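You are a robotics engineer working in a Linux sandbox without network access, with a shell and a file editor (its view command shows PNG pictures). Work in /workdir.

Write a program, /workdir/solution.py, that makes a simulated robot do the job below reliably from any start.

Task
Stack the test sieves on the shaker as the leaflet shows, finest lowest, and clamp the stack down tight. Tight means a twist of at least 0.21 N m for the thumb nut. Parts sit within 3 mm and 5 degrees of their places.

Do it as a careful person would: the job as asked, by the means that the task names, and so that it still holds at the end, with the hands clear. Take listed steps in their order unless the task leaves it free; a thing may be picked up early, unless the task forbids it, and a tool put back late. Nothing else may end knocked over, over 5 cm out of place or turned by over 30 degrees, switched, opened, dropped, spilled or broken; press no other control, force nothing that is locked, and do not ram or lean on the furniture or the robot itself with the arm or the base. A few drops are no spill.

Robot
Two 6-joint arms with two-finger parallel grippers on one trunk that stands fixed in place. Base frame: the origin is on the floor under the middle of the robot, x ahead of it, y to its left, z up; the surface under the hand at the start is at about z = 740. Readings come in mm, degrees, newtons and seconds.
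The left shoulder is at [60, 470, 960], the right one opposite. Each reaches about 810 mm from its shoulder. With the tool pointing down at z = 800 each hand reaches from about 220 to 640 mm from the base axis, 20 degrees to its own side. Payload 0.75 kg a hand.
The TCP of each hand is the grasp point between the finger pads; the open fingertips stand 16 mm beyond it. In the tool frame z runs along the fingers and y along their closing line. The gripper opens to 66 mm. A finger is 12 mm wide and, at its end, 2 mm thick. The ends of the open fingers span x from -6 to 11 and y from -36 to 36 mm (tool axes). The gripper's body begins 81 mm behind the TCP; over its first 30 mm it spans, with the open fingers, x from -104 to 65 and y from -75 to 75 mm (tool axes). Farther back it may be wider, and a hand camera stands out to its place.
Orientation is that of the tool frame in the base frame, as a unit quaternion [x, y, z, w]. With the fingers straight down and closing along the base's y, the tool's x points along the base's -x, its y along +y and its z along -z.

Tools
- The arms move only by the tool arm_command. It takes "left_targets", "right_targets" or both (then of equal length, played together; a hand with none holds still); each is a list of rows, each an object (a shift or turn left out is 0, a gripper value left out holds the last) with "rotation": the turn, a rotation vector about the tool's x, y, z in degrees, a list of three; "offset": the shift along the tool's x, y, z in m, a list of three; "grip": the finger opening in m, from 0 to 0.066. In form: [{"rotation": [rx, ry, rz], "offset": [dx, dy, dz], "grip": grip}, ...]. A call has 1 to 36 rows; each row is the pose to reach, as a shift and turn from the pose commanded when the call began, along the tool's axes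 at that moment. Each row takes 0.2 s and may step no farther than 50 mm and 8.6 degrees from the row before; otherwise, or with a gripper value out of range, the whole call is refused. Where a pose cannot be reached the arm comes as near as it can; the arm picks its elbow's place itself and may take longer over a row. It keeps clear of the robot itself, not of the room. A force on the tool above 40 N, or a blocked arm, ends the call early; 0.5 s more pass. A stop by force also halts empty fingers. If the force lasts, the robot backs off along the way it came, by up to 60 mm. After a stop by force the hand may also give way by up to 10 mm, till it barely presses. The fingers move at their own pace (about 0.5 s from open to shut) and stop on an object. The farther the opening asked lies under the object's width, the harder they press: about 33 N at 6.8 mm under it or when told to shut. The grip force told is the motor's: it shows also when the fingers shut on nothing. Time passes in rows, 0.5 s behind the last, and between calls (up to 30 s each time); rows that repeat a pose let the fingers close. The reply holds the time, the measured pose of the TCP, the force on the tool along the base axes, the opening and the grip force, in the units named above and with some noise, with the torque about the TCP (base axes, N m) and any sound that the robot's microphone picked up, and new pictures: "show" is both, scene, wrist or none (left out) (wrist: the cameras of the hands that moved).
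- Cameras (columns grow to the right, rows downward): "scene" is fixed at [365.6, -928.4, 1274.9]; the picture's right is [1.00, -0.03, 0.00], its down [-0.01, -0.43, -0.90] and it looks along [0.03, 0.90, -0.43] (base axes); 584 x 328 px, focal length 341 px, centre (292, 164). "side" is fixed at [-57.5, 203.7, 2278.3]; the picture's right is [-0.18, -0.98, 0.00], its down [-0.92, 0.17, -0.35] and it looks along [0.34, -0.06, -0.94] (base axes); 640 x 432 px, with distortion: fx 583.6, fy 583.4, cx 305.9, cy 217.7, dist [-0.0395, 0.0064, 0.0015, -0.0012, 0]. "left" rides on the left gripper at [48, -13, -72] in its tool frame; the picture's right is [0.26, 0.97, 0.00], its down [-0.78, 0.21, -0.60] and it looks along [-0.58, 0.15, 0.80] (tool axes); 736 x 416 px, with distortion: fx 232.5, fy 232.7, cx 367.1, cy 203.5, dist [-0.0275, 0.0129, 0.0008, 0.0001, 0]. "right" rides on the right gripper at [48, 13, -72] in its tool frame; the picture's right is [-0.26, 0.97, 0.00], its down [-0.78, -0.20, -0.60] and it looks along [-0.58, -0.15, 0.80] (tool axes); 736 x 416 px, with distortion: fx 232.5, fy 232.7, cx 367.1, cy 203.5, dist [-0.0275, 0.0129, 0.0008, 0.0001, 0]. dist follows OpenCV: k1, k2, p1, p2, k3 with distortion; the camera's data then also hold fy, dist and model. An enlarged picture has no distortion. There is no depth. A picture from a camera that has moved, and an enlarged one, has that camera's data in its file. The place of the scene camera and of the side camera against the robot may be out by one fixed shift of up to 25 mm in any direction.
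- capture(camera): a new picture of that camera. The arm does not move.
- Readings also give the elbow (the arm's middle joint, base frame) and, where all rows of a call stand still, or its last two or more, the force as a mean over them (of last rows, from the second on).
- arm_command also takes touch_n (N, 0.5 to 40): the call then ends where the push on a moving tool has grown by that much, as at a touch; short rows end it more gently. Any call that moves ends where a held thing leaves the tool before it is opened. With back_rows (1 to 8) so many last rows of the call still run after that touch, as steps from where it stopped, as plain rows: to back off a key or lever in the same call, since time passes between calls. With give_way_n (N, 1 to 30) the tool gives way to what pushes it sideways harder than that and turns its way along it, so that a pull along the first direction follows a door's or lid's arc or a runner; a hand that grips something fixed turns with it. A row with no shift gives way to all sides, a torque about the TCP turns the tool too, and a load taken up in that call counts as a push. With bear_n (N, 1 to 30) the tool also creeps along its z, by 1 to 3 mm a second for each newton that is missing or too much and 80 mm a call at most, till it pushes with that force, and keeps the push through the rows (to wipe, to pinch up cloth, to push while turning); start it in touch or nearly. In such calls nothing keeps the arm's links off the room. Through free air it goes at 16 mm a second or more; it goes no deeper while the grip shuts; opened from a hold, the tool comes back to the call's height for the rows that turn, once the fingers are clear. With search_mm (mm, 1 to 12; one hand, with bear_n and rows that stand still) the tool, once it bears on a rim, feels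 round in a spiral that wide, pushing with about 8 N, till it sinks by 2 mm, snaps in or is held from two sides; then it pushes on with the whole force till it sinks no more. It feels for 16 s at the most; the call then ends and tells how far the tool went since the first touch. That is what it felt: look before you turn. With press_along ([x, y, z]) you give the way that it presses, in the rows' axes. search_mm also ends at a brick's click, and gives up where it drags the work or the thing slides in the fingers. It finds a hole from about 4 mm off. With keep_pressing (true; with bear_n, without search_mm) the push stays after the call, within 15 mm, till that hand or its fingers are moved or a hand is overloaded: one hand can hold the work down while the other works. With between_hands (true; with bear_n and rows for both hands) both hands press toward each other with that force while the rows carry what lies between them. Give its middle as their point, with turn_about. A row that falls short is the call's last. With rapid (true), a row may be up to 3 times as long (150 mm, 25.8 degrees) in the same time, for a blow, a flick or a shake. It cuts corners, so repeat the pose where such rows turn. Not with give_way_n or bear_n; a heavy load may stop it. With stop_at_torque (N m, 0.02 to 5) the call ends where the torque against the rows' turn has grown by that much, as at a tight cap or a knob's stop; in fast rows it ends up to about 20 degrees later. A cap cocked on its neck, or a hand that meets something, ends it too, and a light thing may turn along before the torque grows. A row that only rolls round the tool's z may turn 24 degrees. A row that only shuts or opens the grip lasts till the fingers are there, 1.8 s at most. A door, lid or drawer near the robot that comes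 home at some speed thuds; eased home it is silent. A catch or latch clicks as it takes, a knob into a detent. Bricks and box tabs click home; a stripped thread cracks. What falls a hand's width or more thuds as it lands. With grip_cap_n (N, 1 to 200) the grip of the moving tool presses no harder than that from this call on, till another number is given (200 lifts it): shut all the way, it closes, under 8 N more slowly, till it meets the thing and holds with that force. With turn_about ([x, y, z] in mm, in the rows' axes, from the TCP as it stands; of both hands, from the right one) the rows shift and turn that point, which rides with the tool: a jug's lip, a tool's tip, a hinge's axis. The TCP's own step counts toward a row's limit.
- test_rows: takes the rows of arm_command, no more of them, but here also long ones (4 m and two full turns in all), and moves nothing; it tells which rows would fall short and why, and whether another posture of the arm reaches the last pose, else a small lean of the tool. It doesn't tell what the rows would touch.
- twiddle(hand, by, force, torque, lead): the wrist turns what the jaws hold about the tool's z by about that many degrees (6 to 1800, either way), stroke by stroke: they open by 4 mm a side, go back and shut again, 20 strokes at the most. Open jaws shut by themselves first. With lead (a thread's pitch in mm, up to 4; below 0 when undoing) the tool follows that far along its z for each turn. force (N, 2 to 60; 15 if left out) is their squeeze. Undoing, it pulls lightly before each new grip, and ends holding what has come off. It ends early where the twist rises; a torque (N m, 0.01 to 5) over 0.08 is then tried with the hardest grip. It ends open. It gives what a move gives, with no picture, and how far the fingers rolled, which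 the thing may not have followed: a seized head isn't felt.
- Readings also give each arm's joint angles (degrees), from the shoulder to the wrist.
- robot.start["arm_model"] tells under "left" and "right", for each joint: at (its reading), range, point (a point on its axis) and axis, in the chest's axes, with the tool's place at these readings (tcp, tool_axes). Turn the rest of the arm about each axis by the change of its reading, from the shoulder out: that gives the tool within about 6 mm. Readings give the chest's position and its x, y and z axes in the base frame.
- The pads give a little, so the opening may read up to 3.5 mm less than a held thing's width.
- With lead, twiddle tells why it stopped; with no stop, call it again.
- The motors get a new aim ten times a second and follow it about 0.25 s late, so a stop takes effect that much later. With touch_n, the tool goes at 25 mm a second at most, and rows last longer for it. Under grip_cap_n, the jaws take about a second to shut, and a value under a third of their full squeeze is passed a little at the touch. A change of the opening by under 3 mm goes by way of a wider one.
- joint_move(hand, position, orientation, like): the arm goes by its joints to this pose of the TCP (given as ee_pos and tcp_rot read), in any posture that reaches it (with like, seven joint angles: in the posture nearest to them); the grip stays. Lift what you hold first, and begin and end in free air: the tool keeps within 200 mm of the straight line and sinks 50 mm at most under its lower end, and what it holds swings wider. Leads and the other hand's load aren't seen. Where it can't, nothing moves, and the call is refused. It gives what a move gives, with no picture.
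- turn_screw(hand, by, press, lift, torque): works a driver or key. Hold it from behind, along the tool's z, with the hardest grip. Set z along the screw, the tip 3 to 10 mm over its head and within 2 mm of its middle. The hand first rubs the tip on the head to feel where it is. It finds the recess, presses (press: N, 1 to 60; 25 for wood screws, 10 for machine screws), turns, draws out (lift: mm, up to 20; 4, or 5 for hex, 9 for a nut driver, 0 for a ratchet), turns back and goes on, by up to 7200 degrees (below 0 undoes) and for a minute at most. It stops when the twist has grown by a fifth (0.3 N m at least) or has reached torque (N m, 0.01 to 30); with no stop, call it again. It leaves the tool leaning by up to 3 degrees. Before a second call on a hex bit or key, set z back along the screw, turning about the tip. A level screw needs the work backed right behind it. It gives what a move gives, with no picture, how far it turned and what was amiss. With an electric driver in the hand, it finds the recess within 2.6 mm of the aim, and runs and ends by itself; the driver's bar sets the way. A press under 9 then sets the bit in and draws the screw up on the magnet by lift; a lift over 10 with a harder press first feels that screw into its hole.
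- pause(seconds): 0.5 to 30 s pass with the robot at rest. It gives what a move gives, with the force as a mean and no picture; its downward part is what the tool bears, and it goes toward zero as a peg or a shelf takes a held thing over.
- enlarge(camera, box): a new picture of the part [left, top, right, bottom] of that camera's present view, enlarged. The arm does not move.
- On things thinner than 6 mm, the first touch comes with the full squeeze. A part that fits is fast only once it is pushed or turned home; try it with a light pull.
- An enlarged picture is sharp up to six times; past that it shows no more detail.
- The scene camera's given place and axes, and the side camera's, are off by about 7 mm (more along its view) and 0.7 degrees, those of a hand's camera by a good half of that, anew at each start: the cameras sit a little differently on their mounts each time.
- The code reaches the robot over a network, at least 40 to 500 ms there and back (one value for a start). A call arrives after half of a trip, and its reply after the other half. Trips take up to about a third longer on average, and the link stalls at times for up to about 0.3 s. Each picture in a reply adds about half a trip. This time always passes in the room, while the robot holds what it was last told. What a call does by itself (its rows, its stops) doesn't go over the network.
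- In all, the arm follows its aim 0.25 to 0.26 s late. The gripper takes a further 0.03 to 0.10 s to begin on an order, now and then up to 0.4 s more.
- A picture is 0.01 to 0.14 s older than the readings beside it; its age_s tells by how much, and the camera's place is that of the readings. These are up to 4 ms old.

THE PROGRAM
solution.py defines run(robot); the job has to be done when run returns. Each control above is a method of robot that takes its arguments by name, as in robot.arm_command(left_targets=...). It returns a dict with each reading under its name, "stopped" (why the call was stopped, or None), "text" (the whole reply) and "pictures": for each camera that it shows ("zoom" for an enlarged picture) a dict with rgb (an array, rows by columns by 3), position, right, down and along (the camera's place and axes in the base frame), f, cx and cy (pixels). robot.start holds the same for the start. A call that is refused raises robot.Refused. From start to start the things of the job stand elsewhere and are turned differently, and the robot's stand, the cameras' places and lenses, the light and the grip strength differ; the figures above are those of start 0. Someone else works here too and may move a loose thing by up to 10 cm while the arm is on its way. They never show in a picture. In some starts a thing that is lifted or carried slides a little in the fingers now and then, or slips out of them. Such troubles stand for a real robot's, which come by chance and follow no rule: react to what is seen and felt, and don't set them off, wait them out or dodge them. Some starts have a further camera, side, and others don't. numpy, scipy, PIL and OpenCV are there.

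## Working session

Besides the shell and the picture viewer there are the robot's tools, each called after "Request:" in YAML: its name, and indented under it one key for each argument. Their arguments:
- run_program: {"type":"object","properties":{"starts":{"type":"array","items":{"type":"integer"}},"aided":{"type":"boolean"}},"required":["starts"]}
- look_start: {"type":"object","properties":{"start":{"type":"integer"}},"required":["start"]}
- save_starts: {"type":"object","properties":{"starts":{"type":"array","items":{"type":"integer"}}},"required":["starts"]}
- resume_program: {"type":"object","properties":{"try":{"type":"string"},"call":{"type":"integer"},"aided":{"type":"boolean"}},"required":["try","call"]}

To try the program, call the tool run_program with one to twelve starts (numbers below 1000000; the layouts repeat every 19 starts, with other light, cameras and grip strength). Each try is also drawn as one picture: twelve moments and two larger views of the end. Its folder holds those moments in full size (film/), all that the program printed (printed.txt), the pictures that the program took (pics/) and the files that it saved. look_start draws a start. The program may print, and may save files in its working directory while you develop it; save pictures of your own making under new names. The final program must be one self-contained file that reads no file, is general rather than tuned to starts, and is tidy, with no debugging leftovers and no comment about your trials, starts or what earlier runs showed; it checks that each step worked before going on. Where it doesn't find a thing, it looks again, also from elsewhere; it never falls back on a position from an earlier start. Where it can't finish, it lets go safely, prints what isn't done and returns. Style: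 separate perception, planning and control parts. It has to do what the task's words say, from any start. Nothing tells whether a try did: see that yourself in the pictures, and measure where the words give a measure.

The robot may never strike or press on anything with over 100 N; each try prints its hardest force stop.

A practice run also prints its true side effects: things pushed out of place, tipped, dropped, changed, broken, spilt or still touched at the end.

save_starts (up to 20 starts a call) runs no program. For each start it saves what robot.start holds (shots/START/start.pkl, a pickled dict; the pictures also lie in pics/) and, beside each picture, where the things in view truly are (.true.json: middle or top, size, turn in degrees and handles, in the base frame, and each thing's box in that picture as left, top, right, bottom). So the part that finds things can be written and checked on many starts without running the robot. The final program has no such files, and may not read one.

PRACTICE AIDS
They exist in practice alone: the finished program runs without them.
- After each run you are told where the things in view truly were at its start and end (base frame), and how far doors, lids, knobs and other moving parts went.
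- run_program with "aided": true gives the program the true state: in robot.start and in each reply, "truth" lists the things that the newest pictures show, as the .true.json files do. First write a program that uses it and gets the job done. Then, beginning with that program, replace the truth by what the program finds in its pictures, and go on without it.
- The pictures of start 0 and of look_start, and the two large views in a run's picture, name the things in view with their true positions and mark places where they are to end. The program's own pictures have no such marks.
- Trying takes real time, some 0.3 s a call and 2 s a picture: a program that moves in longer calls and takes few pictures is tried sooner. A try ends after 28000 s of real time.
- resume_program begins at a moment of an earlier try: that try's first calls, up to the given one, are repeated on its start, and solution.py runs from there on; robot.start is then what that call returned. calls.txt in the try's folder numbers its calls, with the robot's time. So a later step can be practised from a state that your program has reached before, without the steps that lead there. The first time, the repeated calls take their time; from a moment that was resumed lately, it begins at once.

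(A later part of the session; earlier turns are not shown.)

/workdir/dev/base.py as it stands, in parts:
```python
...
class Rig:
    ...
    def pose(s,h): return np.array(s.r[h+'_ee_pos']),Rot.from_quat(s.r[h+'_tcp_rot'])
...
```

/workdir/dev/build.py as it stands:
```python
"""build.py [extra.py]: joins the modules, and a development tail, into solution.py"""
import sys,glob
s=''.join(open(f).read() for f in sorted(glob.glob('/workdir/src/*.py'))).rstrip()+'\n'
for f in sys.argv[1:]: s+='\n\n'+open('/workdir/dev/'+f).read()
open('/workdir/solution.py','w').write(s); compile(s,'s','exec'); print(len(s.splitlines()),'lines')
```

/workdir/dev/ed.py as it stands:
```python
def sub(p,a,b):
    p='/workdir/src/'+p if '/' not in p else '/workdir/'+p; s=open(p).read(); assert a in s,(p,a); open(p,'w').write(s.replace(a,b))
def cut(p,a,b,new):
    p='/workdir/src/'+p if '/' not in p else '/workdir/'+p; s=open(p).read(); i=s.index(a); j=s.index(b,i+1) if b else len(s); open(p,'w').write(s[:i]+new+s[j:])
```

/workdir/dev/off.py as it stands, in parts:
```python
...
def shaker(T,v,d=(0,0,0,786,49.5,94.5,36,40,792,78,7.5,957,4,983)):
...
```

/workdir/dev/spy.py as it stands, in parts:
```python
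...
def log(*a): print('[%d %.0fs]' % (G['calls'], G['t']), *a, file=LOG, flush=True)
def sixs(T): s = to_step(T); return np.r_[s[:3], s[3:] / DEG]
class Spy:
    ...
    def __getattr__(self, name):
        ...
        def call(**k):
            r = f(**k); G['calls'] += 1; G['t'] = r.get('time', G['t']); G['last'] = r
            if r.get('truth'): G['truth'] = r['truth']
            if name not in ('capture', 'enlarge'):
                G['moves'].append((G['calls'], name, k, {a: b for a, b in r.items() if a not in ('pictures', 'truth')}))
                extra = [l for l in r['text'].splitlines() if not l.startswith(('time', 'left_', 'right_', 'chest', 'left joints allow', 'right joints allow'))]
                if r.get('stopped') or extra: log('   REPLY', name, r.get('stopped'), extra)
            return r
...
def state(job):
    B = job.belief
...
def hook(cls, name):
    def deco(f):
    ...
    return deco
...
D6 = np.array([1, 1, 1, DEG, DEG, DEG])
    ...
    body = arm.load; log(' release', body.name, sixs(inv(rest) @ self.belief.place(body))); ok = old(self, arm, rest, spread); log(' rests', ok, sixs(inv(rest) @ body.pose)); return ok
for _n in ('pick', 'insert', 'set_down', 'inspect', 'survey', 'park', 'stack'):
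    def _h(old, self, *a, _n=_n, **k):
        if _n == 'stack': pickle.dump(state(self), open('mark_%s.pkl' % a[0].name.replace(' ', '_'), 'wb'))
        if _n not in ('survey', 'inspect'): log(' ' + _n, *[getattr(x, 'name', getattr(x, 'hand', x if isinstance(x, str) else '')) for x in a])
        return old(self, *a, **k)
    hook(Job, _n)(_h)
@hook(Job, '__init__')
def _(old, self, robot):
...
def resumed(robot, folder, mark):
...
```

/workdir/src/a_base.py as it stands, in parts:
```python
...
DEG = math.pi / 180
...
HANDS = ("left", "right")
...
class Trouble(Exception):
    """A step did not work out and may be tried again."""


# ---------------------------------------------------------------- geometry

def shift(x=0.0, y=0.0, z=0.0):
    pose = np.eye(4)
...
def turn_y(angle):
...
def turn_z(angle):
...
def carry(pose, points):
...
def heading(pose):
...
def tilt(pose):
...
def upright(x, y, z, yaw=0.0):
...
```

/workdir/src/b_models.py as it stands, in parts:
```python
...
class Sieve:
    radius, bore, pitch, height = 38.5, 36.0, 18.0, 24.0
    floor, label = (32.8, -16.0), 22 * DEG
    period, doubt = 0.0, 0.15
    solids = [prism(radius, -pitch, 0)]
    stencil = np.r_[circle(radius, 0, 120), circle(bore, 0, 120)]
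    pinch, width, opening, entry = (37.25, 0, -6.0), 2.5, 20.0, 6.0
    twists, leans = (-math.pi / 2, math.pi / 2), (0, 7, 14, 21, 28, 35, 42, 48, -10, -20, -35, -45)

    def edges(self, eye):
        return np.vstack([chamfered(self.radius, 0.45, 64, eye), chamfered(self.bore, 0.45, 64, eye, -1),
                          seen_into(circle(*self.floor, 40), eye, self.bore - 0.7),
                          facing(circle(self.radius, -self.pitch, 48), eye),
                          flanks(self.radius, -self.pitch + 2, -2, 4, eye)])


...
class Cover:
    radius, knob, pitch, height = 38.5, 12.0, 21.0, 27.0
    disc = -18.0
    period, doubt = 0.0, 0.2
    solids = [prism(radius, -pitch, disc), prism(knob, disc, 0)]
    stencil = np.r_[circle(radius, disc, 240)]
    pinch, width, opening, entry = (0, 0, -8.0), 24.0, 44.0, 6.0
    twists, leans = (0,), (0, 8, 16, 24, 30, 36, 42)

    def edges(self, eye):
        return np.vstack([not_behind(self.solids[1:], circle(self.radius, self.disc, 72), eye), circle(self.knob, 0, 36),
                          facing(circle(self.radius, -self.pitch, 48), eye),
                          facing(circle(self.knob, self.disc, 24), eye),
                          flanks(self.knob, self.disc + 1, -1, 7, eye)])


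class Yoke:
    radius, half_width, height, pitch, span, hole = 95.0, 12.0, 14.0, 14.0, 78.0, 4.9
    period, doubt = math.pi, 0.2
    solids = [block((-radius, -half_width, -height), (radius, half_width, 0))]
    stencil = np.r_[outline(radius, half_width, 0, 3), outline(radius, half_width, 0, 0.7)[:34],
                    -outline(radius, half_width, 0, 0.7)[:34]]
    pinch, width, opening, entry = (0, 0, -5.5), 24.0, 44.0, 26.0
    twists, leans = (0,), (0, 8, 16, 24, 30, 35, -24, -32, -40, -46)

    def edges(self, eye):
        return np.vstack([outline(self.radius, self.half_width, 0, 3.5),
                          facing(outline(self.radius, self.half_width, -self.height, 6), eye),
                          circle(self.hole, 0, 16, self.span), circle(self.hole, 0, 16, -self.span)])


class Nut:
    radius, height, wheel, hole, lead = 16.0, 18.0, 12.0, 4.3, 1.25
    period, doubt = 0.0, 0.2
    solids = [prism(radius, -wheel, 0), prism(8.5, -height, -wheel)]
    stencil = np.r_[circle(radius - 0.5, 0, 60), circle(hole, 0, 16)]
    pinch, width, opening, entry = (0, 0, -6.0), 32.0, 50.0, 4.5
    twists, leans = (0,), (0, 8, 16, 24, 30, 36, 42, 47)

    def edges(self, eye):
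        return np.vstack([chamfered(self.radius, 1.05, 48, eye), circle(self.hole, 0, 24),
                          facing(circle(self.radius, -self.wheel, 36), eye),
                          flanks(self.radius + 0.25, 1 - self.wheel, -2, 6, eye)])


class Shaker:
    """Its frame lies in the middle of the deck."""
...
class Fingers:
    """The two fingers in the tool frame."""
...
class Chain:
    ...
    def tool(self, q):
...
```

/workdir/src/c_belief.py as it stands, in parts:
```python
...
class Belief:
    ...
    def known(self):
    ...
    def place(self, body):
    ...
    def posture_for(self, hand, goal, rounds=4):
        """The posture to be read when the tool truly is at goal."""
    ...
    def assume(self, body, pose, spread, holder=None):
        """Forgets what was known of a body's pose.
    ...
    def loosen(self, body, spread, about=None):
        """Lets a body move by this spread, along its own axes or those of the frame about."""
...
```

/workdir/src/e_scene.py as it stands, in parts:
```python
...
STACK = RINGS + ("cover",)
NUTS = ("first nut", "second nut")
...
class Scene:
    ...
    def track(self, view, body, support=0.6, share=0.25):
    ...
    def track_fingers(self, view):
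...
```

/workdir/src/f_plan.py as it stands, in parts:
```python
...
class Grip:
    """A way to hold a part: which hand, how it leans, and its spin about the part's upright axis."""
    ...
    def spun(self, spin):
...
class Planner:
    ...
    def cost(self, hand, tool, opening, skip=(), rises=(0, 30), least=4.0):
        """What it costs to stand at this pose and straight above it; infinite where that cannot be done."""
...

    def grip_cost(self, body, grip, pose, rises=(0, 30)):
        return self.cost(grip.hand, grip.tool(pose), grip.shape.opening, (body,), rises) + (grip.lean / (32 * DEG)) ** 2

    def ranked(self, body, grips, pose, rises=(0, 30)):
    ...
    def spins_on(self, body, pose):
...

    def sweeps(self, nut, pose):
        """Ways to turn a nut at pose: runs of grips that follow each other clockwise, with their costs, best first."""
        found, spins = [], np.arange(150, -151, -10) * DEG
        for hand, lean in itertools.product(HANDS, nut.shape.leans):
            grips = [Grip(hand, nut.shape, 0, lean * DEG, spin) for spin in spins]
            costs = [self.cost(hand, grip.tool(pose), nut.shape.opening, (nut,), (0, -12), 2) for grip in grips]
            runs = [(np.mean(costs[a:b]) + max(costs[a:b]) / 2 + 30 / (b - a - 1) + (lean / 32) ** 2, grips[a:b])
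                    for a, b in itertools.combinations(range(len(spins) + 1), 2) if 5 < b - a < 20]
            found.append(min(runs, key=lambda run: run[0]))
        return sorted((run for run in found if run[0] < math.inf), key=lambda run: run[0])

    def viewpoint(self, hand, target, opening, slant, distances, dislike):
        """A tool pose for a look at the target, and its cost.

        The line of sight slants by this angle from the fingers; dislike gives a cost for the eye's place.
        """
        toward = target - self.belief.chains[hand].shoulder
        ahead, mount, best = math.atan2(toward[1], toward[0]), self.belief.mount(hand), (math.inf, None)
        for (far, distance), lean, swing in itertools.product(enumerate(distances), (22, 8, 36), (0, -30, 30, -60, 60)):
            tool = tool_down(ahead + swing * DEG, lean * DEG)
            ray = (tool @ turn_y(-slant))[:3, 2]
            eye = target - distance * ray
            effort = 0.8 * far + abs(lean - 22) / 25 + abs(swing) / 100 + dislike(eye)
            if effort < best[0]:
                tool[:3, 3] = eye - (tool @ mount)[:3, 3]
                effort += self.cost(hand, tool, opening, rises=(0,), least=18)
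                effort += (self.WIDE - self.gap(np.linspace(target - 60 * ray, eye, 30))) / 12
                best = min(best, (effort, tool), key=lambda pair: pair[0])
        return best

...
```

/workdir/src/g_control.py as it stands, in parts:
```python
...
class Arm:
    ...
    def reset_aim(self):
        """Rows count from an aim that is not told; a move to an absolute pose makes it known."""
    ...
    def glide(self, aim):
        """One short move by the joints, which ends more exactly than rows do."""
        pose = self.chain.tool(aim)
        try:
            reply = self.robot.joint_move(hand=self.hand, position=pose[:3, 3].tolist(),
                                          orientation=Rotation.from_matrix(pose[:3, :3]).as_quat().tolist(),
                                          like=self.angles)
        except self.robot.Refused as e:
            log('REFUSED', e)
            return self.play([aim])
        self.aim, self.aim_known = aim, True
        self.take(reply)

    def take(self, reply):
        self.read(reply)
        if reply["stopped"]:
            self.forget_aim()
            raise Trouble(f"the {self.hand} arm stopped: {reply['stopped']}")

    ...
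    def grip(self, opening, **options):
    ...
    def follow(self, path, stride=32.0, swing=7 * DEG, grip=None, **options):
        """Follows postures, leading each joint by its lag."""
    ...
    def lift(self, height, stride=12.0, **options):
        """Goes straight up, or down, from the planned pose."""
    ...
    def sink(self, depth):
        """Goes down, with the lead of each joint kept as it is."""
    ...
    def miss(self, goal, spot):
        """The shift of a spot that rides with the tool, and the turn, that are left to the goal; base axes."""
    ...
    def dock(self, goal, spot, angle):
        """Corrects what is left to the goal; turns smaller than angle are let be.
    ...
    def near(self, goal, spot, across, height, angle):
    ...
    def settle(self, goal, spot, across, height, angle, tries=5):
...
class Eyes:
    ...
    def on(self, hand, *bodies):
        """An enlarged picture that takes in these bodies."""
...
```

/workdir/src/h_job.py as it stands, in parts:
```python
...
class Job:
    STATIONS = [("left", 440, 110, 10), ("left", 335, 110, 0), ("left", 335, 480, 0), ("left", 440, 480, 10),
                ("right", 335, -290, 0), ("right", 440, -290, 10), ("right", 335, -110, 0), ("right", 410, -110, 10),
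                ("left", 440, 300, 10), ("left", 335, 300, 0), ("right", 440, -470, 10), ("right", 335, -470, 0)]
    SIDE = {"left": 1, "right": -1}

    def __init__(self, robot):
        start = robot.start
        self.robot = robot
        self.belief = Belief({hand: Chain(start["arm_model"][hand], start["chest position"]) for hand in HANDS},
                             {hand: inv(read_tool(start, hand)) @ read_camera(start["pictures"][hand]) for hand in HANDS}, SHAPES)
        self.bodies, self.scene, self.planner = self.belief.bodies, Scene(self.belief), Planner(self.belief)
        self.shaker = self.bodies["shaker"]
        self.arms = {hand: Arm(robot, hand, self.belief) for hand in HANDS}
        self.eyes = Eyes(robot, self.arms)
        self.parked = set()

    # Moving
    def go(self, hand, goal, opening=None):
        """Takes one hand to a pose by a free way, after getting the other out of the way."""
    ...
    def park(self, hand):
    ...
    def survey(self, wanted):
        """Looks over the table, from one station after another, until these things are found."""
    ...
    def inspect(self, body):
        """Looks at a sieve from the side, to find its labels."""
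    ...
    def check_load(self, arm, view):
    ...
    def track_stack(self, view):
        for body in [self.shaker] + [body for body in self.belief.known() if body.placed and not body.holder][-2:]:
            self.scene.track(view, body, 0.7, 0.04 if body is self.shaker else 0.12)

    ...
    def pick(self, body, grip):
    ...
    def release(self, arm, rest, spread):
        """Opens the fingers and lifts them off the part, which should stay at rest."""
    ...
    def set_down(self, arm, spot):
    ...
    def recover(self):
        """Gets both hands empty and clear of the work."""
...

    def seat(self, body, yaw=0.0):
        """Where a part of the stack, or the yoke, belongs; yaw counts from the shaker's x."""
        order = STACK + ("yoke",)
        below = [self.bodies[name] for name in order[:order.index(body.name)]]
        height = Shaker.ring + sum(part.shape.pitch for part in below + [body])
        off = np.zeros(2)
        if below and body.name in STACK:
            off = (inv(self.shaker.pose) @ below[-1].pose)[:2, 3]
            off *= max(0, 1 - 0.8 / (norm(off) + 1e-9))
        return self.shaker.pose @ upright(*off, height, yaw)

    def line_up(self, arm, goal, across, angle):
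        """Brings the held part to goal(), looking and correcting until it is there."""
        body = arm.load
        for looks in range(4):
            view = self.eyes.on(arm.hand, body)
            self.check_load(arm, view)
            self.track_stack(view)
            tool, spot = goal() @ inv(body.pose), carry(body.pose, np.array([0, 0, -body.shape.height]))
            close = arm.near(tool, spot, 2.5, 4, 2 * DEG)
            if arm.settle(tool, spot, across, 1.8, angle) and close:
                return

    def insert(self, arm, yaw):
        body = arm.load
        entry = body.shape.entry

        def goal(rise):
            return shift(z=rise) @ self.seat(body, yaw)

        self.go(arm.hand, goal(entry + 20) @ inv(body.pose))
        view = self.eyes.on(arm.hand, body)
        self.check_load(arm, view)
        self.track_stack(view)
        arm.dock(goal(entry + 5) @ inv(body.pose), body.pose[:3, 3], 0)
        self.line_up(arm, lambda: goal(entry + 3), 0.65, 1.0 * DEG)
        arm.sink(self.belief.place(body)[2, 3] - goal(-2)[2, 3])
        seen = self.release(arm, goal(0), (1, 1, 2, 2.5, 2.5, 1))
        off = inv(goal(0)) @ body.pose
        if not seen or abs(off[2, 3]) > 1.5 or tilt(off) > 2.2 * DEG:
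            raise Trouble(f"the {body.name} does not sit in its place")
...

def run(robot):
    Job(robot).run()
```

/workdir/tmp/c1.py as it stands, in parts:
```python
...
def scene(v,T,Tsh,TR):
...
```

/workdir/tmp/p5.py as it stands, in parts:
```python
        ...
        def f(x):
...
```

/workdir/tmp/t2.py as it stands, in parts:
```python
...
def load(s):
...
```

```bash
cd /workdir; cut -c1-200 runs/025_start2/log.txt | grep -v -E "track (cover|black|yoke|shaker)|look"
```

```text
[337 524s] back [ 0.58  0.09  1.17 -0.06 -0.25  0.07] 0.09823455174712287
[338 524s]     track first nut OK sup 0.99 sh 1.00 sc 0.78 [-0.65 -0.35  0.04  0.07 -0.13 -0.12]
[338 524s] at [-0.05  0.02 -4.89  0.03 -0.02 -0.  ]
[339 524s]     track first nut OK sup 0.83 sh 0.64 sc 0.57 [-0.42 -0.22  0.75  0.02 -0.03 -0.05]
[339 524s] at [-0.17 -0.03 -4.36  0.01  0.    0.  ]
[340 527s] shut [ 0.24  0.02  0.22 -0.11 -0.09 -0.09] 30.4 [ 2.4  -2.4   5.7   0.16  0.48 -0.04]
[341 533s] turn 0 [ 1.4   0.69  0.71 -0.09  0.16 -0.03] [-15.6    9.     0.7    0.19  -0.2    0.16] -0.09614418753595017
[343 539s] back [ 0.88 -0.31  1.14  0.06 -0.07 -0.16] 0.09738339325382611
[344 541s] shut [ 0.47 -0.25  0.85 -0.19 -0.22 -0.54] 30.8 [-11.4   14.4    0.5   -0.41  -0.07  -0.15]
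[345 545s] turn 1 [ 1.3   0.87  1.26 -0.19  0.12  0.05] [-15.7    8.8   -0.4    0.03  -0.23   0.16] -0.06342570739231149
[347 551s] back [ 0.76 -0.14  0.66 -0.04 -0.    0.3 ] 0.13902494919085104
[348 553s] shut [ 0.58  0.04  0.46 -0.25 -0.26 -0.18] 31.2 [-13.6   15.1   -0.2   -0.2   -0.27  -0.16]
[349 558s] turn 2 [ 1.07  0.7   0.76 -0.11  0.14 -0.13] [-15.3    8.3    0.5    0.13  -0.19   0.17] -0.10085536506851944
[351 564s] back [ 0.07 -0.02  0.86  0.02 -0.07  0.06] 0.13671983123201906
[352 565s] shut [ 0.06 -0.35  0.68 -0.14 -0.12 -0.29] 30.5 [-1.8   2.3   2.5   0.17  0.11 -0.1 ]
[353 571s] turn 3 [ 1.53  1.06  0.87 -0.22 -0.    0.25] [-15.7    8.6   -0.4    0.04  -0.39   0.05] 0.09604213461275538
[355 577s] back [ 0.48 -0.15  0.99 -0.09 -0.1   0.03] 0.10827939763242103
[356 578s] shut [ 0.38 -0.17  1.   -0.16 -0.12 -0.19] 30.9 [-4.2   4.5   0.2   0.12 -0.02 -0.07]
[357 585s] turn 4 [ 1.22  0.85  1.32 -0.38 -0.01  0.09] [-15.1    8.4    0.4   -0.09  -0.32   0.12] 0.022910269078877773
[359 591s] back [0.67 0.77 0.8  0.07 0.02 0.31] 0.09432177087186769
[360 591s]     track first nut OK sup 0.97 sh 1.00 sc 0.78 [-0.59 -0.44 -2.47  0.09 -0.08 -0.12]
[360 591s] at [-0.2  -0.04 -7.09  0.03  0.    0.  ]
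[361 591s]     track first nut OK sup 0.82 sh 0.60 sc 0.58 [-0.15 -0.06  0.51 -0.    0.02 -0.01]
[361 591s] at [-0.24 -0.06 -6.73  0.03  0.02  0.  ]
[362 594s] shut [ 0.61  0.63  0.04 -0.06 -0.06 -0.45] 31.0 [ 1.7  -3.    4.5   0.04  0.34 -0.06]
[363 600s] turn 5 [ 0.85  0.22  0.86 -0.17  0.14  0.11] [-16.    10.1    0.4   -0.02  -0.35   0.15] -0.0018227785844090688
[365 606s] back [ 0.05 -0.25  1.17 -0.02  0.02  0.19] 0.09803589117984153
[366 607s] shut [ 0.03 -0.41  0.51 -0.3  -0.03 -0.19] 30.5 [-10.4   12.4   -0.1   -0.07  -0.26  -0.01]
[367 613s] turn 6 [ 1.15  1.02  0.89 -0.17  0.13  0.11] [-15.3    8.4   -0.6    0.19  -0.2    0.15] -0.08762874632736292
[369 619s] back [ 0.86 -0.09  1.31 -0.1   0.01 -0.08] 0.09367914565603447
[370 620s] shut [ 0.58 -0.18  0.89 -0.2  -0.24 -0.42] 31.1 [-12.6   14.5    0.4   -0.22  -0.28  -0.07]
[371 626s] turn 7 [ 1.22  0.64  1.3  -0.19  0.11 -0.01] [-15.4    9.1    0.     0.17  -0.13   0.18] -0.13879090648585282
[373 632s] back [ 0.56  0.01  0.81 -0.15 -0.02  0.27] 0.07624269000985996
[374 634s] shut [ 0.48  0.04  0.49 -0.13 -0.22 -0.19] 31.3 [-5.9   5.5   0.2   0.02 -0.07 -0.06]
[375 639s] turn 8 [ 1.22  0.84  0.82 -0.18  0.15  0.15] [-15.6    9.2   -0.1    0.08  -0.31   0.13] -0.012558974910443983
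[377 644s] back [ 0.68  0.23  0.81 -0.08 -0.12  0.05] 0.11144024739211085
[378 646s] shut [ 0.47 -0.18  0.43 -0.16 -0.11 -0.2 ] 30.6 [-1.    0.8   3.2   0.08  0.09 -0.1 ]
[379 653s] turn 9 [ 1.27  0.7   0.56 -0.37  0.03  0.21] [-16.5    9.7   -0.6    0.11  -0.48   0.14] 0.0366489664809077
[381 659s] back [ 0.47 -0.    1.04 -0.15 -0.02  0.26] 0.08801883996981673
[382 659s]     track first nut OK sup 0.98 sh 1.00 sc 0.77 [-0.49 -0.38 -2.52  0.07 -0.06 -0.1 ]
[382 659s] at [-0.26 -0.07 -9.45  0.04  0.02  0.  ]
[383 659s]     track first nut OK sup 0.84 sh 0.60 sc 0.62 [-0.02 -0.    0.29  0.01  0.02 -0.  ]
[383 659s] at [-0.27 -0.08 -9.24  0.04  0.03  0.  ]
[384 662s] shut [ 0.49  0.22  0.44 -0.1  -0.08 -0.25] 30.8 [-4.3   3.9   0.1   0.08 -0.06 -0.03]
[385 667s] turn 10 [ 1.25  0.72  1.23 -0.28 -0.05  0.3 ] [-15.9    9.5    0.4   -0.08  -0.3    0.13] 0.005390568934063969
[387 673s] back [ 0.36 -0.49  0.95 -0.1   0.02 -0.09] 0.07606199248913455
[388 675s] shut [ 0.17 -0.08  0.64 -0.14 -0.1  -0.31] 30.9 [-11.9   14.8   -0.3   -0.18  -0.31  -0.04]
[389 680s] turn 11 [ 1.27  0.96  0.88 -0.24  0.24  0.1 ] [-16.1    8.9    0.2    0.08  -0.24   0.14] -0.048404374186038136
[391 686s] back [-0.43 -0.17  0.84 -0.08 -0.11  0.05] 0.046735941518006696
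[392 687s] shut [-0.05 -0.09  0.56 -0.1   0.02 -0.08] 30.9 [ 0.    1.2   2.9   0.04  0.22 -0.15]
[393 693s] turn 12 [ 1.23  1.22  0.99 -0.35  0.04  0.27] [-17.    10.     0.    -0.01  -0.5    0.12] 0.07937643063438028
[395 699s] back [ 0.16  0.2   0.47 -0.15 -0.02  0.27] 0.0848740662080778
[396 700s] shut [ 0.06 -0.03  0.39 -0.35 -0.13 -0.48] 30.9 [ 3.6  -5.4   8.1  -0.04  0.24  0.03]
[397 706s] turn 13 [ 1.39  0.77  0.76 -0.19  0.01  0.24] [-15.3    8.1   -1.     0.13  -0.08   0.13] -0.10693862469834173
[399 712s] back [ 0.29 -0.08  0.77 -0.1  -0.12  0.14] 0.08006510771916482
[400 714s] shut [ 0.16 -0.1   0.69 -0.12  0.02  0.01] 31.0 [-3.6   3.1   0.7   0.08 -0.1  -0.11]
[401 719s]    REPLY arm_command stopped in row 16 (left hand): the torque grew by the amount asked; the commanded pose is now the measured one ['stopped in row 16 (left hand): the torque grew by the a
[401 719s] STOP 14 the left arm stopped: stopped in row 16 (left hand): the torque grew by the amount asked; the commanded pose is now the measured one [ 9.5  -5.2   5.1   0.07  0.22 -0.59] 0.45831101
[402 719s]     track first nut OK sup 1.00 sh 0.76 sc 0.85 [-0.16 -0.12 -1.75  0.09  0.01 -0.03]
[402 719s] at [ -0.29  -0.08 -10.87   0.05   0.04   0.  ]
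[403 719s]     track first nut OK sup 0.97 sh 0.66 sc 0.75 [ 0.01  0.08 -0.65  0.03  0.01  0.  ]
[403 719s] at [ -0.26  -0.09 -11.39   0.07   0.04   0.  ]
[403 719s] END cpu 3
```

```bash
cd /workdir; python - <<'E'
import pickle,numpy as np
M=pickle.load(open('/workdir/runs/025_start2/moves.pkl','rb'))
print(M[-1][3]['text']); print(M[-1][3].keys())
E
cat > dev/n4.py <<'E'
def tz(arm): return arm.wrench[3:] @ arm.tool()[:3, 2]
def main(robot):
    job = resumed(robot, '/workdir/runs/025_start2', 's14'); P = job.planner; B = job.belief
    nut = job.bodies[NUTS[0]]; arm = job.arms['left']
    def stud(rise): return job.shaker.pose @ shift(0, -Shaker.span, Shaker.tip + Nut.height + rise)
    def arc(spins): return [B.posture_for('left', Grip('left', nut.shape, 0, 24 * DEG, s * DEG).tool(stud(-11.3))) for s in spins]
    def say(s): log(s, '%.1f' % (heading(arm.tool() @ turn_y(math.pi)) / DEG), (arm.aim - arm.q) / DEG, arm.wrench, '%.2f' % tz(arm), arm.opening)
    arm.follow(arc(range(20, -41, -10))); say(-40)
    for s in range(-43, -111, -3):
        arm.follow(arc([s])); say(s)
    for s in range(-106, -90, 3):
        arm.follow(arc([s])); say(s)
E
python dev/build.py spy.py n4.py
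```

```text
time: 718.9
left_ee_pos: [489.5, 108.8, 989.9]
left_tcp_rot: [0.641, 0.745, -0.093, 0.159]
left_wrist_force: [9.5, -5.2, 5.1]
left_ft_torque: [0.07, 0.22, -0.59]
left_gripper_width: 30.5
left_grasp_force: 30.7
left_joint angles: [35.8, 29.9, 0.0, 62.8, 12.8, 70.2, -48.2]
left_elbow: [224.7, 352.2, 1190.4]
right_ee_pos: [482.7, -70.8, 983.4]
right_tcp_rot: [-0.64, 0.699, 0.206, 0.242]
right_wrist_force: [0.0, 0.2, -0.2]
right_ft_torque: [-0.01, -0.01, -0.02]
right_gripper_width: 66.1
right_grasp_force: 0.0
right_joint angles: [34.5, 29.3, 0.0, 70.2, 32.0, 58.3, -62.3]
right_elbow: [225.5, -359.3, 1192.8]
left joints allow a turn about the tool's z of: [120.0, -220.0]
chest position: [-0.1, -0.1, 960.0]
chest axes: [[1.0, 0.0, 0.0001], [0.0, 1.0, 0.0], [-0.0001, 0.0, 1.0]]
stopped in row 16 (left hand): the torque grew by the amount asked; the commanded pose is now the measured one
dict_keys(['stopped', 'text', 'time', 'left_ee_pos', 'left_tcp_rot', 'left_wrist_force', 'left_ft_torque', 'left_gripper_width', 'left_grasp_force', 'left_joint angles', 'left_elbow', 'right_ee_pos', 'right_tcp_rot', 'right_wrist_force', 'right_ft_torque', 'right_gripper_width', 'right_grasp_force', 'right_joint angles', 'right_elbow', "left joints allow a turn about the tool's z of", 'chest position', 'chest axes', 'stopped in row 16 (left hand)'])
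1708 lines
```

Request:
resume_program:
  try: "025_start2"
  call: 400

```text
start 2: the program ran to its end; ended at 749 s after 30 calls; force stops 0; side effects: sieve nut0 is still touched; picture: runs/026_start2/film.png
truly, at the start (base frame, mm): catch pan middle [529.0, 547.0, 752.0], turned -15.0 degrees; test sieve middle [345.0, 2.0, 752.0], turned -102.0 degrees; test sieve middle [447.0, 427.0, 752.0], turned 150.0 degrees; test sieve middle [556.0, -125.0, 752.0], turned -99.0 degrees; test sieve middle [589.0, 408.0, 752.0], turned 153.0 degrees; test sieve middle [352.0, -109.0, 752.0], turned -99.0 degrees; test sieve middle [405.0, 563.0, 752.0], turned 121.0 degrees; test sieve middle [463.0, -1.0, 752.0], turned 2.0 degrees; sieve cover middle [578.0, 681.0, 753.0], turned 101.0 degrees; clamp yoke middle [413.0, -275.0, 747.0], turned 69.0 degrees; thumb nut middle [315.0, 209.0, 749.0], turned 157.0 degrees; thumb nut middle [307.0, 304.0, 749.0], turned 69.0 degrees
truly, at the end (base frame, mm): catch pan middle [490.0, 189.0, 798.0], turned -106.0 degrees; test sieve middle [490.0, 189.0, 816.0], turned -89.0 degrees; test sieve middle [490.0, 190.0, 834.0], turned 90.0 degrees; test sieve middle [491.0, 190.0, 852.0], turned -97.0 degrees; test sieve middle [490.0, 191.0, 870.0], turned 92.0 degrees; test sieve middle [491.0, 191.0, 887.0], turned -88.0 degrees; test sieve middle [491.0, 191.0, 905.0], turned 86.0 degrees; test sieve middle [491.0, 191.0, 923.0], turned 94.0 degrees; sieve cover middle [491.0, 191.0, 943.0], turned 41.0 degrees; clamp yoke middle [491.0, 190.0, 965.0], turned 90.0 degrees; thumb nut middle [490.0, 112.0, 981.0], turned 161.0 degrees; thumb nut middle [307.0, 304.0, 749.0], turned 69.0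 degrees
```

```bash
cd /workdir; cut -c1-200 runs/026_start2/log.txt
```

```text
[401 717s] -40 -40.3 [-0.28 -2.15 -0.13 -0.01 -0.18 -0.02] [ 9.1  -9.9   0.1   0.28 -0.08  0.14] -0.02 31.0
[402 718s] -43 -42.9 [-0.36 -2.12 -0.2   0.24 -0.09 -0.54] [ 10.8  -10.2    0.9    0.25   0.04   0.21] -0.13 31.0
[403 720s] -46 -46.1 [-0.29 -0.48 -1.24  0.08  0.11 -0.22] [-10.3    7.3   -0.5    0.17  -0.36   0.23] -0.06 31.0
[404 721s] -49 -48.5 [-0.44 -0.44 -1.34  0.54  0.27 -1.14] [-9.8   7.3   0.    0.   -0.03  0.23] -0.20 31.0
[405 722s] -52 -51.6 [-0.43 -0.47 -1.23  0.44  0.13 -1.  ] [-9.    6.5  -0.2  -0.02 -0.1   0.33] -0.28 31.0
[406 723s] -55 -54.4 [-0.49 -0.35 -1.46  0.59  0.44 -1.23] [-8.6   5.2   0.1  -0.02 -0.1   0.41] -0.35 31.0
[407 724s] -58 -57.6 [-0.34 -0.26 -1.6   0.27  0.34 -0.76] [-10.2    7.3   -0.2    0.01  -0.12   0.35] -0.28 31.0
[408 725s] -61 -60.8 [-0.4  -0.41 -1.3   0.46  0.03 -0.78] [-10.7    7.6    0.     0.03  -0.16   0.29] -0.20 30.9
[409 726s] -64 -63.8 [-0.34 -0.57 -1.01  0.24 -0.22 -0.6 ] [-10.6    6.8   -0.3    0.08  -0.17   0.19] -0.10 30.8
[410 727s] -67 -66.6 [-0.48 -0.49 -1.14  0.53  0.11 -1.05] [-10.1    5.6   -0.1    0.    -0.21   0.26] -0.16 30.7
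[411 728s] -70 -69.5 [-0.45 -0.42 -1.27  0.45  0.2  -1.09] [-11.5    6.1   -0.4    0.04  -0.18   0.44] -0.33 30.7
[412 729s] -73 -72.2 [-0.5  -0.37 -1.37  0.55  0.2  -1.34] [-11.8    6.1   -1.3    0.05  -0.24   0.54] -0.40 30.7
[413 730s] -76 -75.2 [-0.45 -0.29 -1.52  0.43  0.32 -1.28] [-9.5   4.6  -0.7   0.06 -0.07  0.64] -0.55 30.4
[414 731s] -79 -77.8 [-0.39 -0.31 -1.49  0.26  0.24 -1.47] [-12.7    6.8    0.9    0.05  -0.21   0.63] -0.49 30.4
[415 732s] -82 -80.7 [-0.35 -0.46 -1.2   0.21 -0.06 -1.6 ] [-13.6    7.1   -0.1    0.01  -0.23   0.72] -0.57 30.4
[416 734s] -85 -83.9 [-0.34 -0.59 -1.    0.11 -0.22 -1.39] [-13.8    5.8    0.2    0.05  -0.27   0.65] -0.48 30.6
[417 735s] -88 -86.9 [-0.38 -0.18 -1.72  0.28  0.45 -1.35] [-14.3    7.    -0.3    0.04   0.06   0.6 ] -0.57 30.9
[418 736s] -91 -90.0 [-0.32 -0.48 -1.2   0.22 -0.07 -1.26] [-14.4    7.2    0.     0.03  -0.11   0.55] -0.46 31.0
[419 737s] -94 -93.0 [-0.28 -0.22 -1.7   0.15  0.35 -1.13] [-13.3    8.1   -0.4    0.03  -0.05   0.52] -0.46 31.1
[420 738s] -97 -96.2 [-0.31 -0.42 -1.27  0.32 -0.07 -1.12] [-14.5    8.    -0.5   -0.02  -0.11   0.48] -0.39 31.2
[421 739s] -100 -99.4 [-0.33 -0.33 -1.41  0.37  0.1  -0.95] [-13.     6.1    0.3    0.07  -0.03   0.41] -0.37 31.1
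[422 740s] -103 -102.7 [-0.33 -0.62 -0.93  0.27 -0.29 -0.7 ] [-14.9    8.3   -0.3    0.07  -0.31   0.27] -0.13 31.2
[423 741s] -106 -105.6 [-0.43 -0.43 -1.22  0.43  0.05 -0.85] [-14.7    8.9    0.5    0.03  -0.23   0.26] -0.15 30.9
[424 742s] -109 -109.0 [-0.41 -0.28 -1.53  0.17  0.29 -0.39] [-14.9    8.2   -0.4   -0.09  -0.22   0.2 ] -0.09 30.8
[425 743s] -106 -107.3 [ 0.05 -2.42  0.05 -0.2  -0.51  1.31] [ 18.3  -11.5    2.     0.     0.28  -0.69] 0.52 30.6
[426 744s] -103 -104.0 [ 0.01 -2.3  -0.09 -0.06 -0.36  1.01] [ 17.2  -10.8    1.8    0.04   0.17  -0.61] 0.49 30.6
[427 745s] -100 -101.1 [ 0.04 -2.38  0.04 -0.16 -0.47  1.18] [ 15.8  -10.     1.5   -0.03   0.15  -0.52] 0.42 30.6
[428 746s] -97 -98.2 [ 0.05 -2.39  0.11 -0.16 -0.52  1.25] [ 15.   -10.2    1.5    0.     0.05  -0.46] 0.40 30.6
[429 748s] -94 -94.6 [-0.   -2.18 -0.24 -0.03 -0.1   0.63] [15.   -9.6   1.2  -0.06  0.   -0.37] 0.34 30.6
[430 749s] -91 -91.7 [-0.04 -2.26 -0.04  0.11 -0.27  0.63] [14.9  -9.3   0.9  -0.11 -0.11 -0.25] 0.27 30.6
[430 749s] END cpu 0
```

```bash
cd /workdir; python - <<'E'
import sys; sys.path.insert(0,'/workdir/dev')
from ed import *
sub('a_base.py','''    """A step did not work out and may be tried again."""
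''','''    """A step did not work out and may be tried again."""


class Stopped(Trouble):
    """The robot ended a move early."""
''')
sub('g_control.py','''raise Trouble(f"the {self.hand} arm stopped''','''raise Stopped(f"the {self.hand} arm stopped''')
sub('g_control.py','''        except self.robot.Refused as e:
            log('REFUSED', e)
''','''        except self.robot.Refused:
''')
sub('dev/spy.py','''            r = f(**k); G['calls']''','''            try: r = f(**k)
            except self.Refused as e: log('REFUSED', name, e); raise
            G['calls']''')
sub('dev/spy.py','''@hook(Job, '__init__')''','''@hook(Job, 'recover')
def _(old, self):
    log('TROUBLE', repr(sys.exc_info()[1])); old(self)
@hook(Job, '__init__')''')
sub('dev/spy.py',"""'park', 'stack'):""","""'park', 'stack', 'screw', 'tighten', 'watcher'):""")
sub('dev/spy.py',"""if _n == 'stack': pickle.dump(state(self), open('mark_%s.pkl' % a[0].name.replace(' ', '_'), 'wb'))""","""if _n in ('stack', 'screw'): pickle.dump(state(self), open('mark_%s%d.pkl' % (_n, G['calls']), 'wb'))""")
sub('dev/spy.py',"""        return old(self, *a, **k)
    hook(Job, _n)(_h)""","""        r = old(self, *a, **k)
        if _n == 'tighten': log(' TWIST', r)
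        return r
    hook(Job, _n)(_h)""")
cut('h_job.py','    def seat(self','def run(robot)','''    def seat(self, body, yaw=0.0):
        """Where a part belongs, a nut before it is turned down; yaw counts from the shaker's x."""
        if body.name in NUTS:
            return self.shaker.pose @ upright(0, self.studs[body.name], Shaker.tip + Nut.height - Nut.entry, yaw)
        order = STACK + ("yoke",)
        below = [self.bodies[name] for name in order[:order.index(body.name)]]
        height = Shaker.ring + sum(part.shape.pitch for part in below + [body])
        off = np.zeros(2)
        if below and body.name in STACK:
            off = (inv(self.shaker.pose) @ below[-1].pose)[:2, 3]
            off *= max(0, 1 - 0.8 / (norm(off) + 1e-9))
        return self.shaker.pose @ upright(*off, height, yaw)

    def look_at_load(self, arm, watcher):
        view = self.eyes.on(arm.hand, arm.load)
        self.check_load(arm, view)
        self.track_stack(view)
        if watcher:
            view = self.eyes.on(watcher.hand, arm.load)
            self.track_stack(view)
            self.scene.track(view, arm.load, 0.7)

    def line_up(self, arm, watcher, goal):
        """Brings the held part to goal(), looking and correcting until it is there."""
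        body = arm.load
        for _ in range(5):
            self.look_at_load(arm, watcher)
            tool, spot = goal() @ inv(body.pose), carry(body.pose, np.array([0, 0, -body.shape.height]))
            close = arm.near(tool, spot, 2.5, 4, 2 * DEG)
            if not arm.near(tool, spot, 5, 8, 4 * DEG):
                arm.dock(shift(z=2) @ tool, spot, 0)
            elif arm.settle(tool, spot, 0.65, 1.8, 1.0 * DEG) and close:
                return

    def insert(self, arm, yaw):
        """Lowers the held part into its seat, and sees that it stays there."""
        body = arm.load
        entry = body.shape.entry

        def goal(rise):
            return shift(z=rise) @ self.seat(body, yaw)

        def height():
            return self.belief.place(body)[2, 3] - goal(0)[2, 3]

        self.go(arm.hand, goal(entry + 20) @ inv(body.pose))
        watcher = None if body.name in STACK else self.watcher(arm)
        for _ in range(4):
            self.line_up(arm, watcher, lambda: goal(entry + 3))
            arm.sink(height() + 2)
            if height() > 2.5:
                arm.sink(3)
            if height() < 3:
                break
            arm.lift(goal(entry + 9)[2, 3] - (self.belief.tool(arm.hand, arm.plan) @ body.pose)[2, 3])
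        else:
            raise Trouble(f"the {body.name} does not go in")
        seen = self.release(arm, goal(0), body.shape.settling)
        off = inv(goal(0)) @ body.pose
        if not seen or abs(off[2, 3]) > 1.5 or tilt(off) > body.shape.askew:
            raise Trouble(f"the {body.name} does not sit in its place")
        self.belief.assume(body, goal(0) @ upright(*off[:2, 3], 0, heading(off)), (0.25, 0.25, 0.1, 0.1, 0.1, 0.3))
        body.placed = True

    def stack(self, body):
        """Takes a part to its seat, by way of a place on the table where one move does not do."""
        seat = self.seat(body, 90 * DEG if body.name == "yoke" else 0)
        grips = self.planner.grips(body.shape, self.planner.spins_on(body, seat))
        endings = self.planner.ranked(body, grips, seat, (0, body.shape.entry + 16))
        for _ in range(4):
            self.survey([body])
            self.inspect(body)
            move = self.planner.move(body, seat, endings)
            arm, yaw = self.arms[move.grip.hand], heading(body.pose) + move.turn
            self.pick(body, move.grip)
            if move.spot is None:
                return self.insert(arm, yaw - heading(self.shaker.pose))
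            self.set_down(arm, move.spot @ turn_z(yaw))
        raise Trouble(f"the {body.name} does not get to its place")

    # Screwing

    def gap_under(self, arm, nut):
        """Looks how far a nut on its stud still is above the yoke."""
        self.belief.loosen(nut, (0, 0, 1.2, 0, 0, 0))
        view = self.eyes.on(arm.hand, nut)
        self.track_stack(view)
        return (inv(self.shaker.pose) @ nut.pose)[2, 3] - Nut.height - Shaker.shoulder - Yoke.height

    def swing(self, arm, nut, grips, press=0.0, **options):
        """Takes the hand round a nut's axis through these grips."""
        arm.follow([self.belief.posture_for(arm.hand, shift(z=-press) @ grip.tool(nut.pose)) for grip in grips],
                   swing=8 * DEG, **options)

    def stroke(self, arm, nut, sweep, press):
        """Grips the nut, turns it on and goes back; tells whether it turned freely all the way."""
        arm.settle(sweep[0].tool(nut.pose), Fingers.pinch[:3, 3], 2.5, 2.5, 2 * DEG, 2)
        arm.grip(0)
        try:
            self.swing(arm, nut, sweep[1:], press, stop_at_torque=0.3)
        except Stopped:
            arm.grip(Nut.opening)
            arm.reset_aim()
            spin = heading(arm.tool() @ turn_y(math.pi))
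            self.swing(arm, nut, [grip for grip in sweep[::-1] if grip.spin > spin] or sweep[:1])
            return False
        arm.grip(Nut.opening)
        nut.pose = shift(z=-Nut.lead * (sweep[0].spin - sweep[-1].spin) / (2 * math.pi)) @ nut.pose
        self.swing(arm, nut, sweep[-2::-1])
        return True

    def tighten(self, arm, nut, sweep):
        """Turns the nut on in small steps, and tells what twist it bore beyond the joints' friction."""
        start = max(1, len(sweep) // 2 - 3)
        self.swing(arm, nut, sweep[1:start + 1])
        friction, twists = arm.wrench[5], [0.0]
        arm.grip(0)
        for spin in np.arange(sweep[start].spin, max(sweep[-1].spin, sweep[start].spin - 55 * DEG), -3 * DEG)[1:]:
            self.swing(arm, nut, [sweep[0].spun(spin)])
            twists.append(arm.wrench[5] - friction)
            if min(twists[-2:]) > 2 * self.TIGHT:
                break
        arm.grip(Nut.opening)
        self.swing(arm, nut, [grip for grip in sweep[::-1] if grip.spin > spin])
        return sorted(twists)[-2]

    def screw(self, nut):
        """Runs a nut down its stud, stroke by stroke, and tightens it."""
        sweep = self.planner.sweep(nut)
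        arm = self.arms[sweep[0].hand]
        self.go(arm.hand, shift(z=25) @ sweep[0].tool(nut.pose), Nut.opening)
        gap = self.gap_under(arm, nut)
        arm.dock(sweep[0].tool(nut.pose), Fingers.pinch[:3, 3], 0)
        for _ in range(24):
            strokes = math.ceil(min(1.2, max(gap, 0.1) / Nut.lead) * 2 * math.pi / (sweep[0].spin - sweep[-1].spin))
            free = all(self.stroke(arm, nut, sweep, 2.0 if gap > 5 else 0.0) for _ in range(strokes))
            before, gap = gap, self.gap_under(arm, nut)
            stuck = not free or gap > before - 0.15
            if stuck and gap < 1.5 and self.tighten(arm, nut, sweep) > 1.45 * self.TIGHT:
                return arm.lift(35)
        raise Trouble(f"the {nut.name} does not get tight")

    # The whole job

    def persist(self, step, *arguments):
        """Does a step, and after trouble clears up and does it again."""
        for tries_left in range(7, -1, -1):
            try:
                return step(*arguments)
            except Trouble:
                self.recover()
                if not tries_left:
                    raise

    def begin(self):
        for hand in HANDS:
            self.scene.track_fingers(self.eyes.lenses[hand])
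        self.survey(self.bodies.values())

    def run(self):
        self.begin()
        for name in STACK + ("yoke",):
            self.persist(self.stack, self.bodies[name])
        self.clamp()

    def clamp(self):
        nuts = sorted((self.bodies[name] for name in NUTS), key=lambda nut: 0 if nut.pose is None else nut.pose[1, 3])
        self.studs = {nuts[0].name: -Shaker.span, nuts[1].name: Shaker.span}
        for nut in nuts:
            self.persist(self.stack, nut)
            self.persist(self.screw, nut)
        for hand in HANDS:
            self.park(hand)


''')
sub('h_job.py','''    SIDE = {"left": 1, "right": -1}
''','''    SIDE = {"left": 1, "right": -1}
    TIGHT = 0.21
''')
sub('h_job.py','''        self.parked = set()
''','''        self.parked, self.studs = set(), {}
''')
sub('h_job.py','''        for body in [self.shaker] + [body for body in self.belief.known() if body.placed and not body.holder][-2:]:''',
'''        placed = sorted((body for body in self.belief.known() if body.placed), key=lambda body: body.pose[2, 3])
        for body in [self.shaker] + placed[-3 if self.bodies["yoke"].placed else -2:]:''')
cut('f_plan.py','    def sweeps(self','    def viewpoint(self','''    def sweep(self, nut):
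        """The best way to turn a nut on its stud: grips that follow each other clockwise."""
        best, spins = (math.inf, None), np.arange(150, -151, -10) * DEG
        for hand, lean in itertools.product(HANDS, Nut.leans):
            grips = [Grip(hand, nut.shape, 0, lean * DEG, spin) for spin in spins]
            costs = [self.cost(hand, grip.tool(nut.pose), Nut.opening, (nut,), (8, 0), 1) for grip in grips]
            runs = [(np.mean(costs[a:b]) + max(costs[a:b]) / 2 + 30 / (b - a - 1) + (lean / 32) ** 2, grips[a:b])
                    for a, b in itertools.combinations(range(len(spins) + 1), 2) if 5 < b - a < 20]
            best = min(best, *runs, key=lambda run: run[0])
        if best[1] is None:
            raise Trouble(f"no room to turn the {nut.name}")
        return best[1]

''')
sub('b_models.py','''20.0, 6.0
''','''20.0, 6.0
    settling, askew = (1, 1, 2, 2.5, 2.5, 1), 2.2 * DEG
''')
sub('b_models.py','''24.0, 44.0, 6.0
''','''24.0, 44.0, 6.0
    settling, askew = (1, 1, 2, 2.5, 2.5, 1), 2.2 * DEG
''')
sub('b_models.py','''24.0, 44.0, 26.0
''','''24.0, 44.0, 26.0
    settling, askew = (1, 1, 2, 2.5, 2.5, 1), 2.2 * DEG
''')
sub('b_models.py','''32.0, 50.0, 4.5
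''','''32.0, 50.0, 4.5
    settling, askew = (0.5, 0.5, 1.5, 3, 3, 1), 9 * DEG
''')
sub('f_plan.py','''rises) + (grip.lean / (32 * DEG)) ** 2''','''rises) + (grip.lean / (32 * DEG)) ** 2 + blind''')
sub('f_plan.py','''    def grip_cost(self, body, grip, pose, rises=(0, 30)):
''','''    def grip_cost(self, body, grip, pose, rises=(0, 30)):
        blind = 2.0 if body.name == "yoke" and grip.lean < 0 else 0.0
''')
sub('dev/spy.py','''@hook(Job, '__init__')''','''@hook(Job, 'gap_under')
def _(old, self, arm, nut):
    g = old(self, arm, nut); log(' GAP %.2f' % g, sixs(inv(self.seat(nut)) @ nut.pose)); return g
@hook(Job, 'swing')
def _(old, self, arm, nut, grips, *a, **k):
    old(self, arm, nut, grips, *a, **k); log('  swing %.0f lean %.0f' % (grips[-1].spin / DEG, grips[-1].lean / DEG), arm.miss(grips[-1].tool(nut.pose), Fingers.pinch[:3, 3]) / D6, arm.wrench, arm.opening)
@hook(Job, '__init__')''')
E
cat > dev/r2.py <<'E'
def main(robot):
    job = resumed(robot, '/workdir/runs/021_start2', 'end'); job.clamp()
E
python dev/build.py spy.py r2.py; cat tmp/p4.py tmp/p5.py
```

```text
1822 lines
import sys,time; sys.path.insert(0,'/workdir/tmp')
from p3 import *
from scipy.optimize import minimize
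rng=np.random.default_rng(0)
def parts(opening):
    P={'rail':box_points((-30, -75, -105), (30, 75, -81), 9),'bracket':box_points((-104, -22, -150), (-30, 22, -108), 9),'cam':box_points((40, -25, -92), (66, 25, -68), 9),'body':box_points((-38, -45, -215), (38, 45, -105), 16)}
    F=[]
    for rise, side in itertools.product(np.arange(12, 95, 6.0), (-1, 1)):
        y = sorted(side * (opening / 2 + np.array([0, Fingers.thickness + 0.47 * rise])))
        F.append(box_points((max(-30, Fingers.far - 0.38 * rise), y[0], Fingers.tip - rise),(min(30, Fingers.near + 0.33 * rise), y[1], Fingers.tip - rise), 9))
    P['fing']=np.vstack(F); return P
def gaps(B,hand,T,P):
    ch=B.chains[hand]; q=ch.joints(T); fr=ch.frames(q); sh=B.bodies['shaker']
    d=norm(T[:3,3]-ch.hand*T[:3,2]-ch.shoulder)-ch.upper-ch.fore
    out={'limit':min((81-q[1]/DEG)*3,-d)}
    fore=np.linspace(fr[2,:3,3],fr[3,:3,3],24); side=33*fr[2,:3,1]
    pts={k:carry(T,v) for k,v in P.items()}; pts['fore']=np.vstack([fore+k*side-(0,0,z) for k in (-1,-.5,0,.5,1) for z in (0,30)])
    for k,v in pts.items():
        L=carry(inv(sh.pose),v); out[k]=min(min(distance_to(s,L).min() for s in sh.shape.solids),v[:,2].min()-740)
    return out,q
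if __name__=='__main__':
  for s,n in ((0,NUTS[0]),(6,NUTS[0]),(11,NUTS[0]),(12,NUTS[0]),(17,NUTS[1]),(14,'black'),(17,'black')):
    B=truth_belief(s); b=B.bodies[n]; nut=n in NUTS; P=parts(42 if nut else 4)
    for hand in HANDS:
      for maxside in (0,25,90):
        def T_of(x):
            side=np.clip(x[2],-maxside,maxside)*DEG
            R=turn_z(x[0]*DEG)@to_pose([0,0,0,side,0,0])@tool_down(0,x[1]*DEG)
            p=b.pose[:3,3]+(0,0,-5)
            if not nut:
                a=x[0]*DEG+np.pi/2*np.sign(x[3]) if maxside<90 else x[3]*DEG
                p=p+np.array([np.cos(a),np.sin(a),0])*(37 if maxside<90 else 31)
            return shift(*p)@R@shift(-Fingers.middle,0,5-Fingers.tip)
        f=lambda x:-min(gaps(B,hand,T_of(x),P)[0].values())
        if norm(b.pose[:2,3]-B.chains[hand].shoulder[:2])>790: continue
        X=np.c_[rng.uniform(-180,180,500),rng.uniform(-55,55,500),rng.uniform(-55,55,500),rng.uniform(-180,180,500)]
        X=X[np.argsort([f(x) for x in X])[:6]]
        r=min((minimize(f,x,method='Nelder-Mead',options=dict(maxfev=200,initial_simplex=x+np.r_[np.zeros((1,4)),8*np.eye(4)])) for x in X),key=lambda r:r.fun)
        g,q=gaps(B,hand,T_of(r.x),P); r.x[2]=np.clip(r.x[2],-maxside,maxside)
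        print(s,n[-5:],hand,maxside,'best %.1f'%-r.fun,r.x.round(),{k:round(v) for k,v in g.items() if v<-r.fun+3},(q/DEG).round())
import sys,time; sys.path.insert(0,'/workdir/tmp')
from p4 import *
for s,n in ((0,NUTS[0]),(6,NUTS[0]),(11,NUTS[0]),(12,NUTS[0]),(17,NUTS[1]),(14,'black'),(17,'black')):
    B=truth_belief(s); b=B.bodies[n]; nut=n in NUTS; P=parts(3); P['fing']=P['fing'][P['fing'][:,2]<-15]
    hand=min(HANDS,key=lambda h:norm(b.pose[:2,3]-B.chains[h].shoulder[:2]))
    for mode in (('tip','lasso') if nut else ('tip','grip')):
        def T_of(x):
            a=np.array([np.cos(x[3]*DEG),np.sin(x[3]*DEG),0])
            if mode=='tip':
                R=turn_z(x[0]*DEG)@to_pose([0,0,0,x[2]*DEG,0,0])@tool_down(0,x[1]*DEG)
                p=b.pose[:3,3]+((0,0,-1) if nut else 30*a+(0,0,-6))
                return shift(*p)@R@shift(-Fingers.middle,0,-Fingers.tip)
            g=Grip(hand,Pan(),np.sign(x[2])*np.pi/2,x[1]*DEG,x[0]*DEG)
            return g.tool(shift(*(10*a+(0,0,17)))@b.pose if nut else b.pose)
        def f(x):
            v=min(gaps(B,hand,T_of(x),P)[0].values())
            if mode=='lasso': v=min(v,10+3*(b.pose[0,3]+10*np.cos(x[3]*DEG)-38.5-72-B.bodies['shaker'].pose[0,3]))
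            return -v
        X=np.c_[rng.uniform(-180,180,1500),rng.uniform(-55,55,1500),rng.uniform(-55,55,1500),rng.uniform(-180,180,1500)]
        X=X[np.argsort([f(x) for x in X])[:8]]
        r=min((minimize(f,x,method='Nelder-Mead',options=dict(maxfev=250,initial_simplex=x+np.r_[np.zeros((1,4)),8*np.eye(4)])) for x in X),key=lambda r:r.fun)
        g,q=gaps(B,hand,T_of(r.x),P)
        print(s,n[-5:],hand,mode,'best %.1f'%-r.fun,r.x.round(),{k:round(v) for k,v in g.items() if v<-r.fun+3},(q/DEG).round())
```

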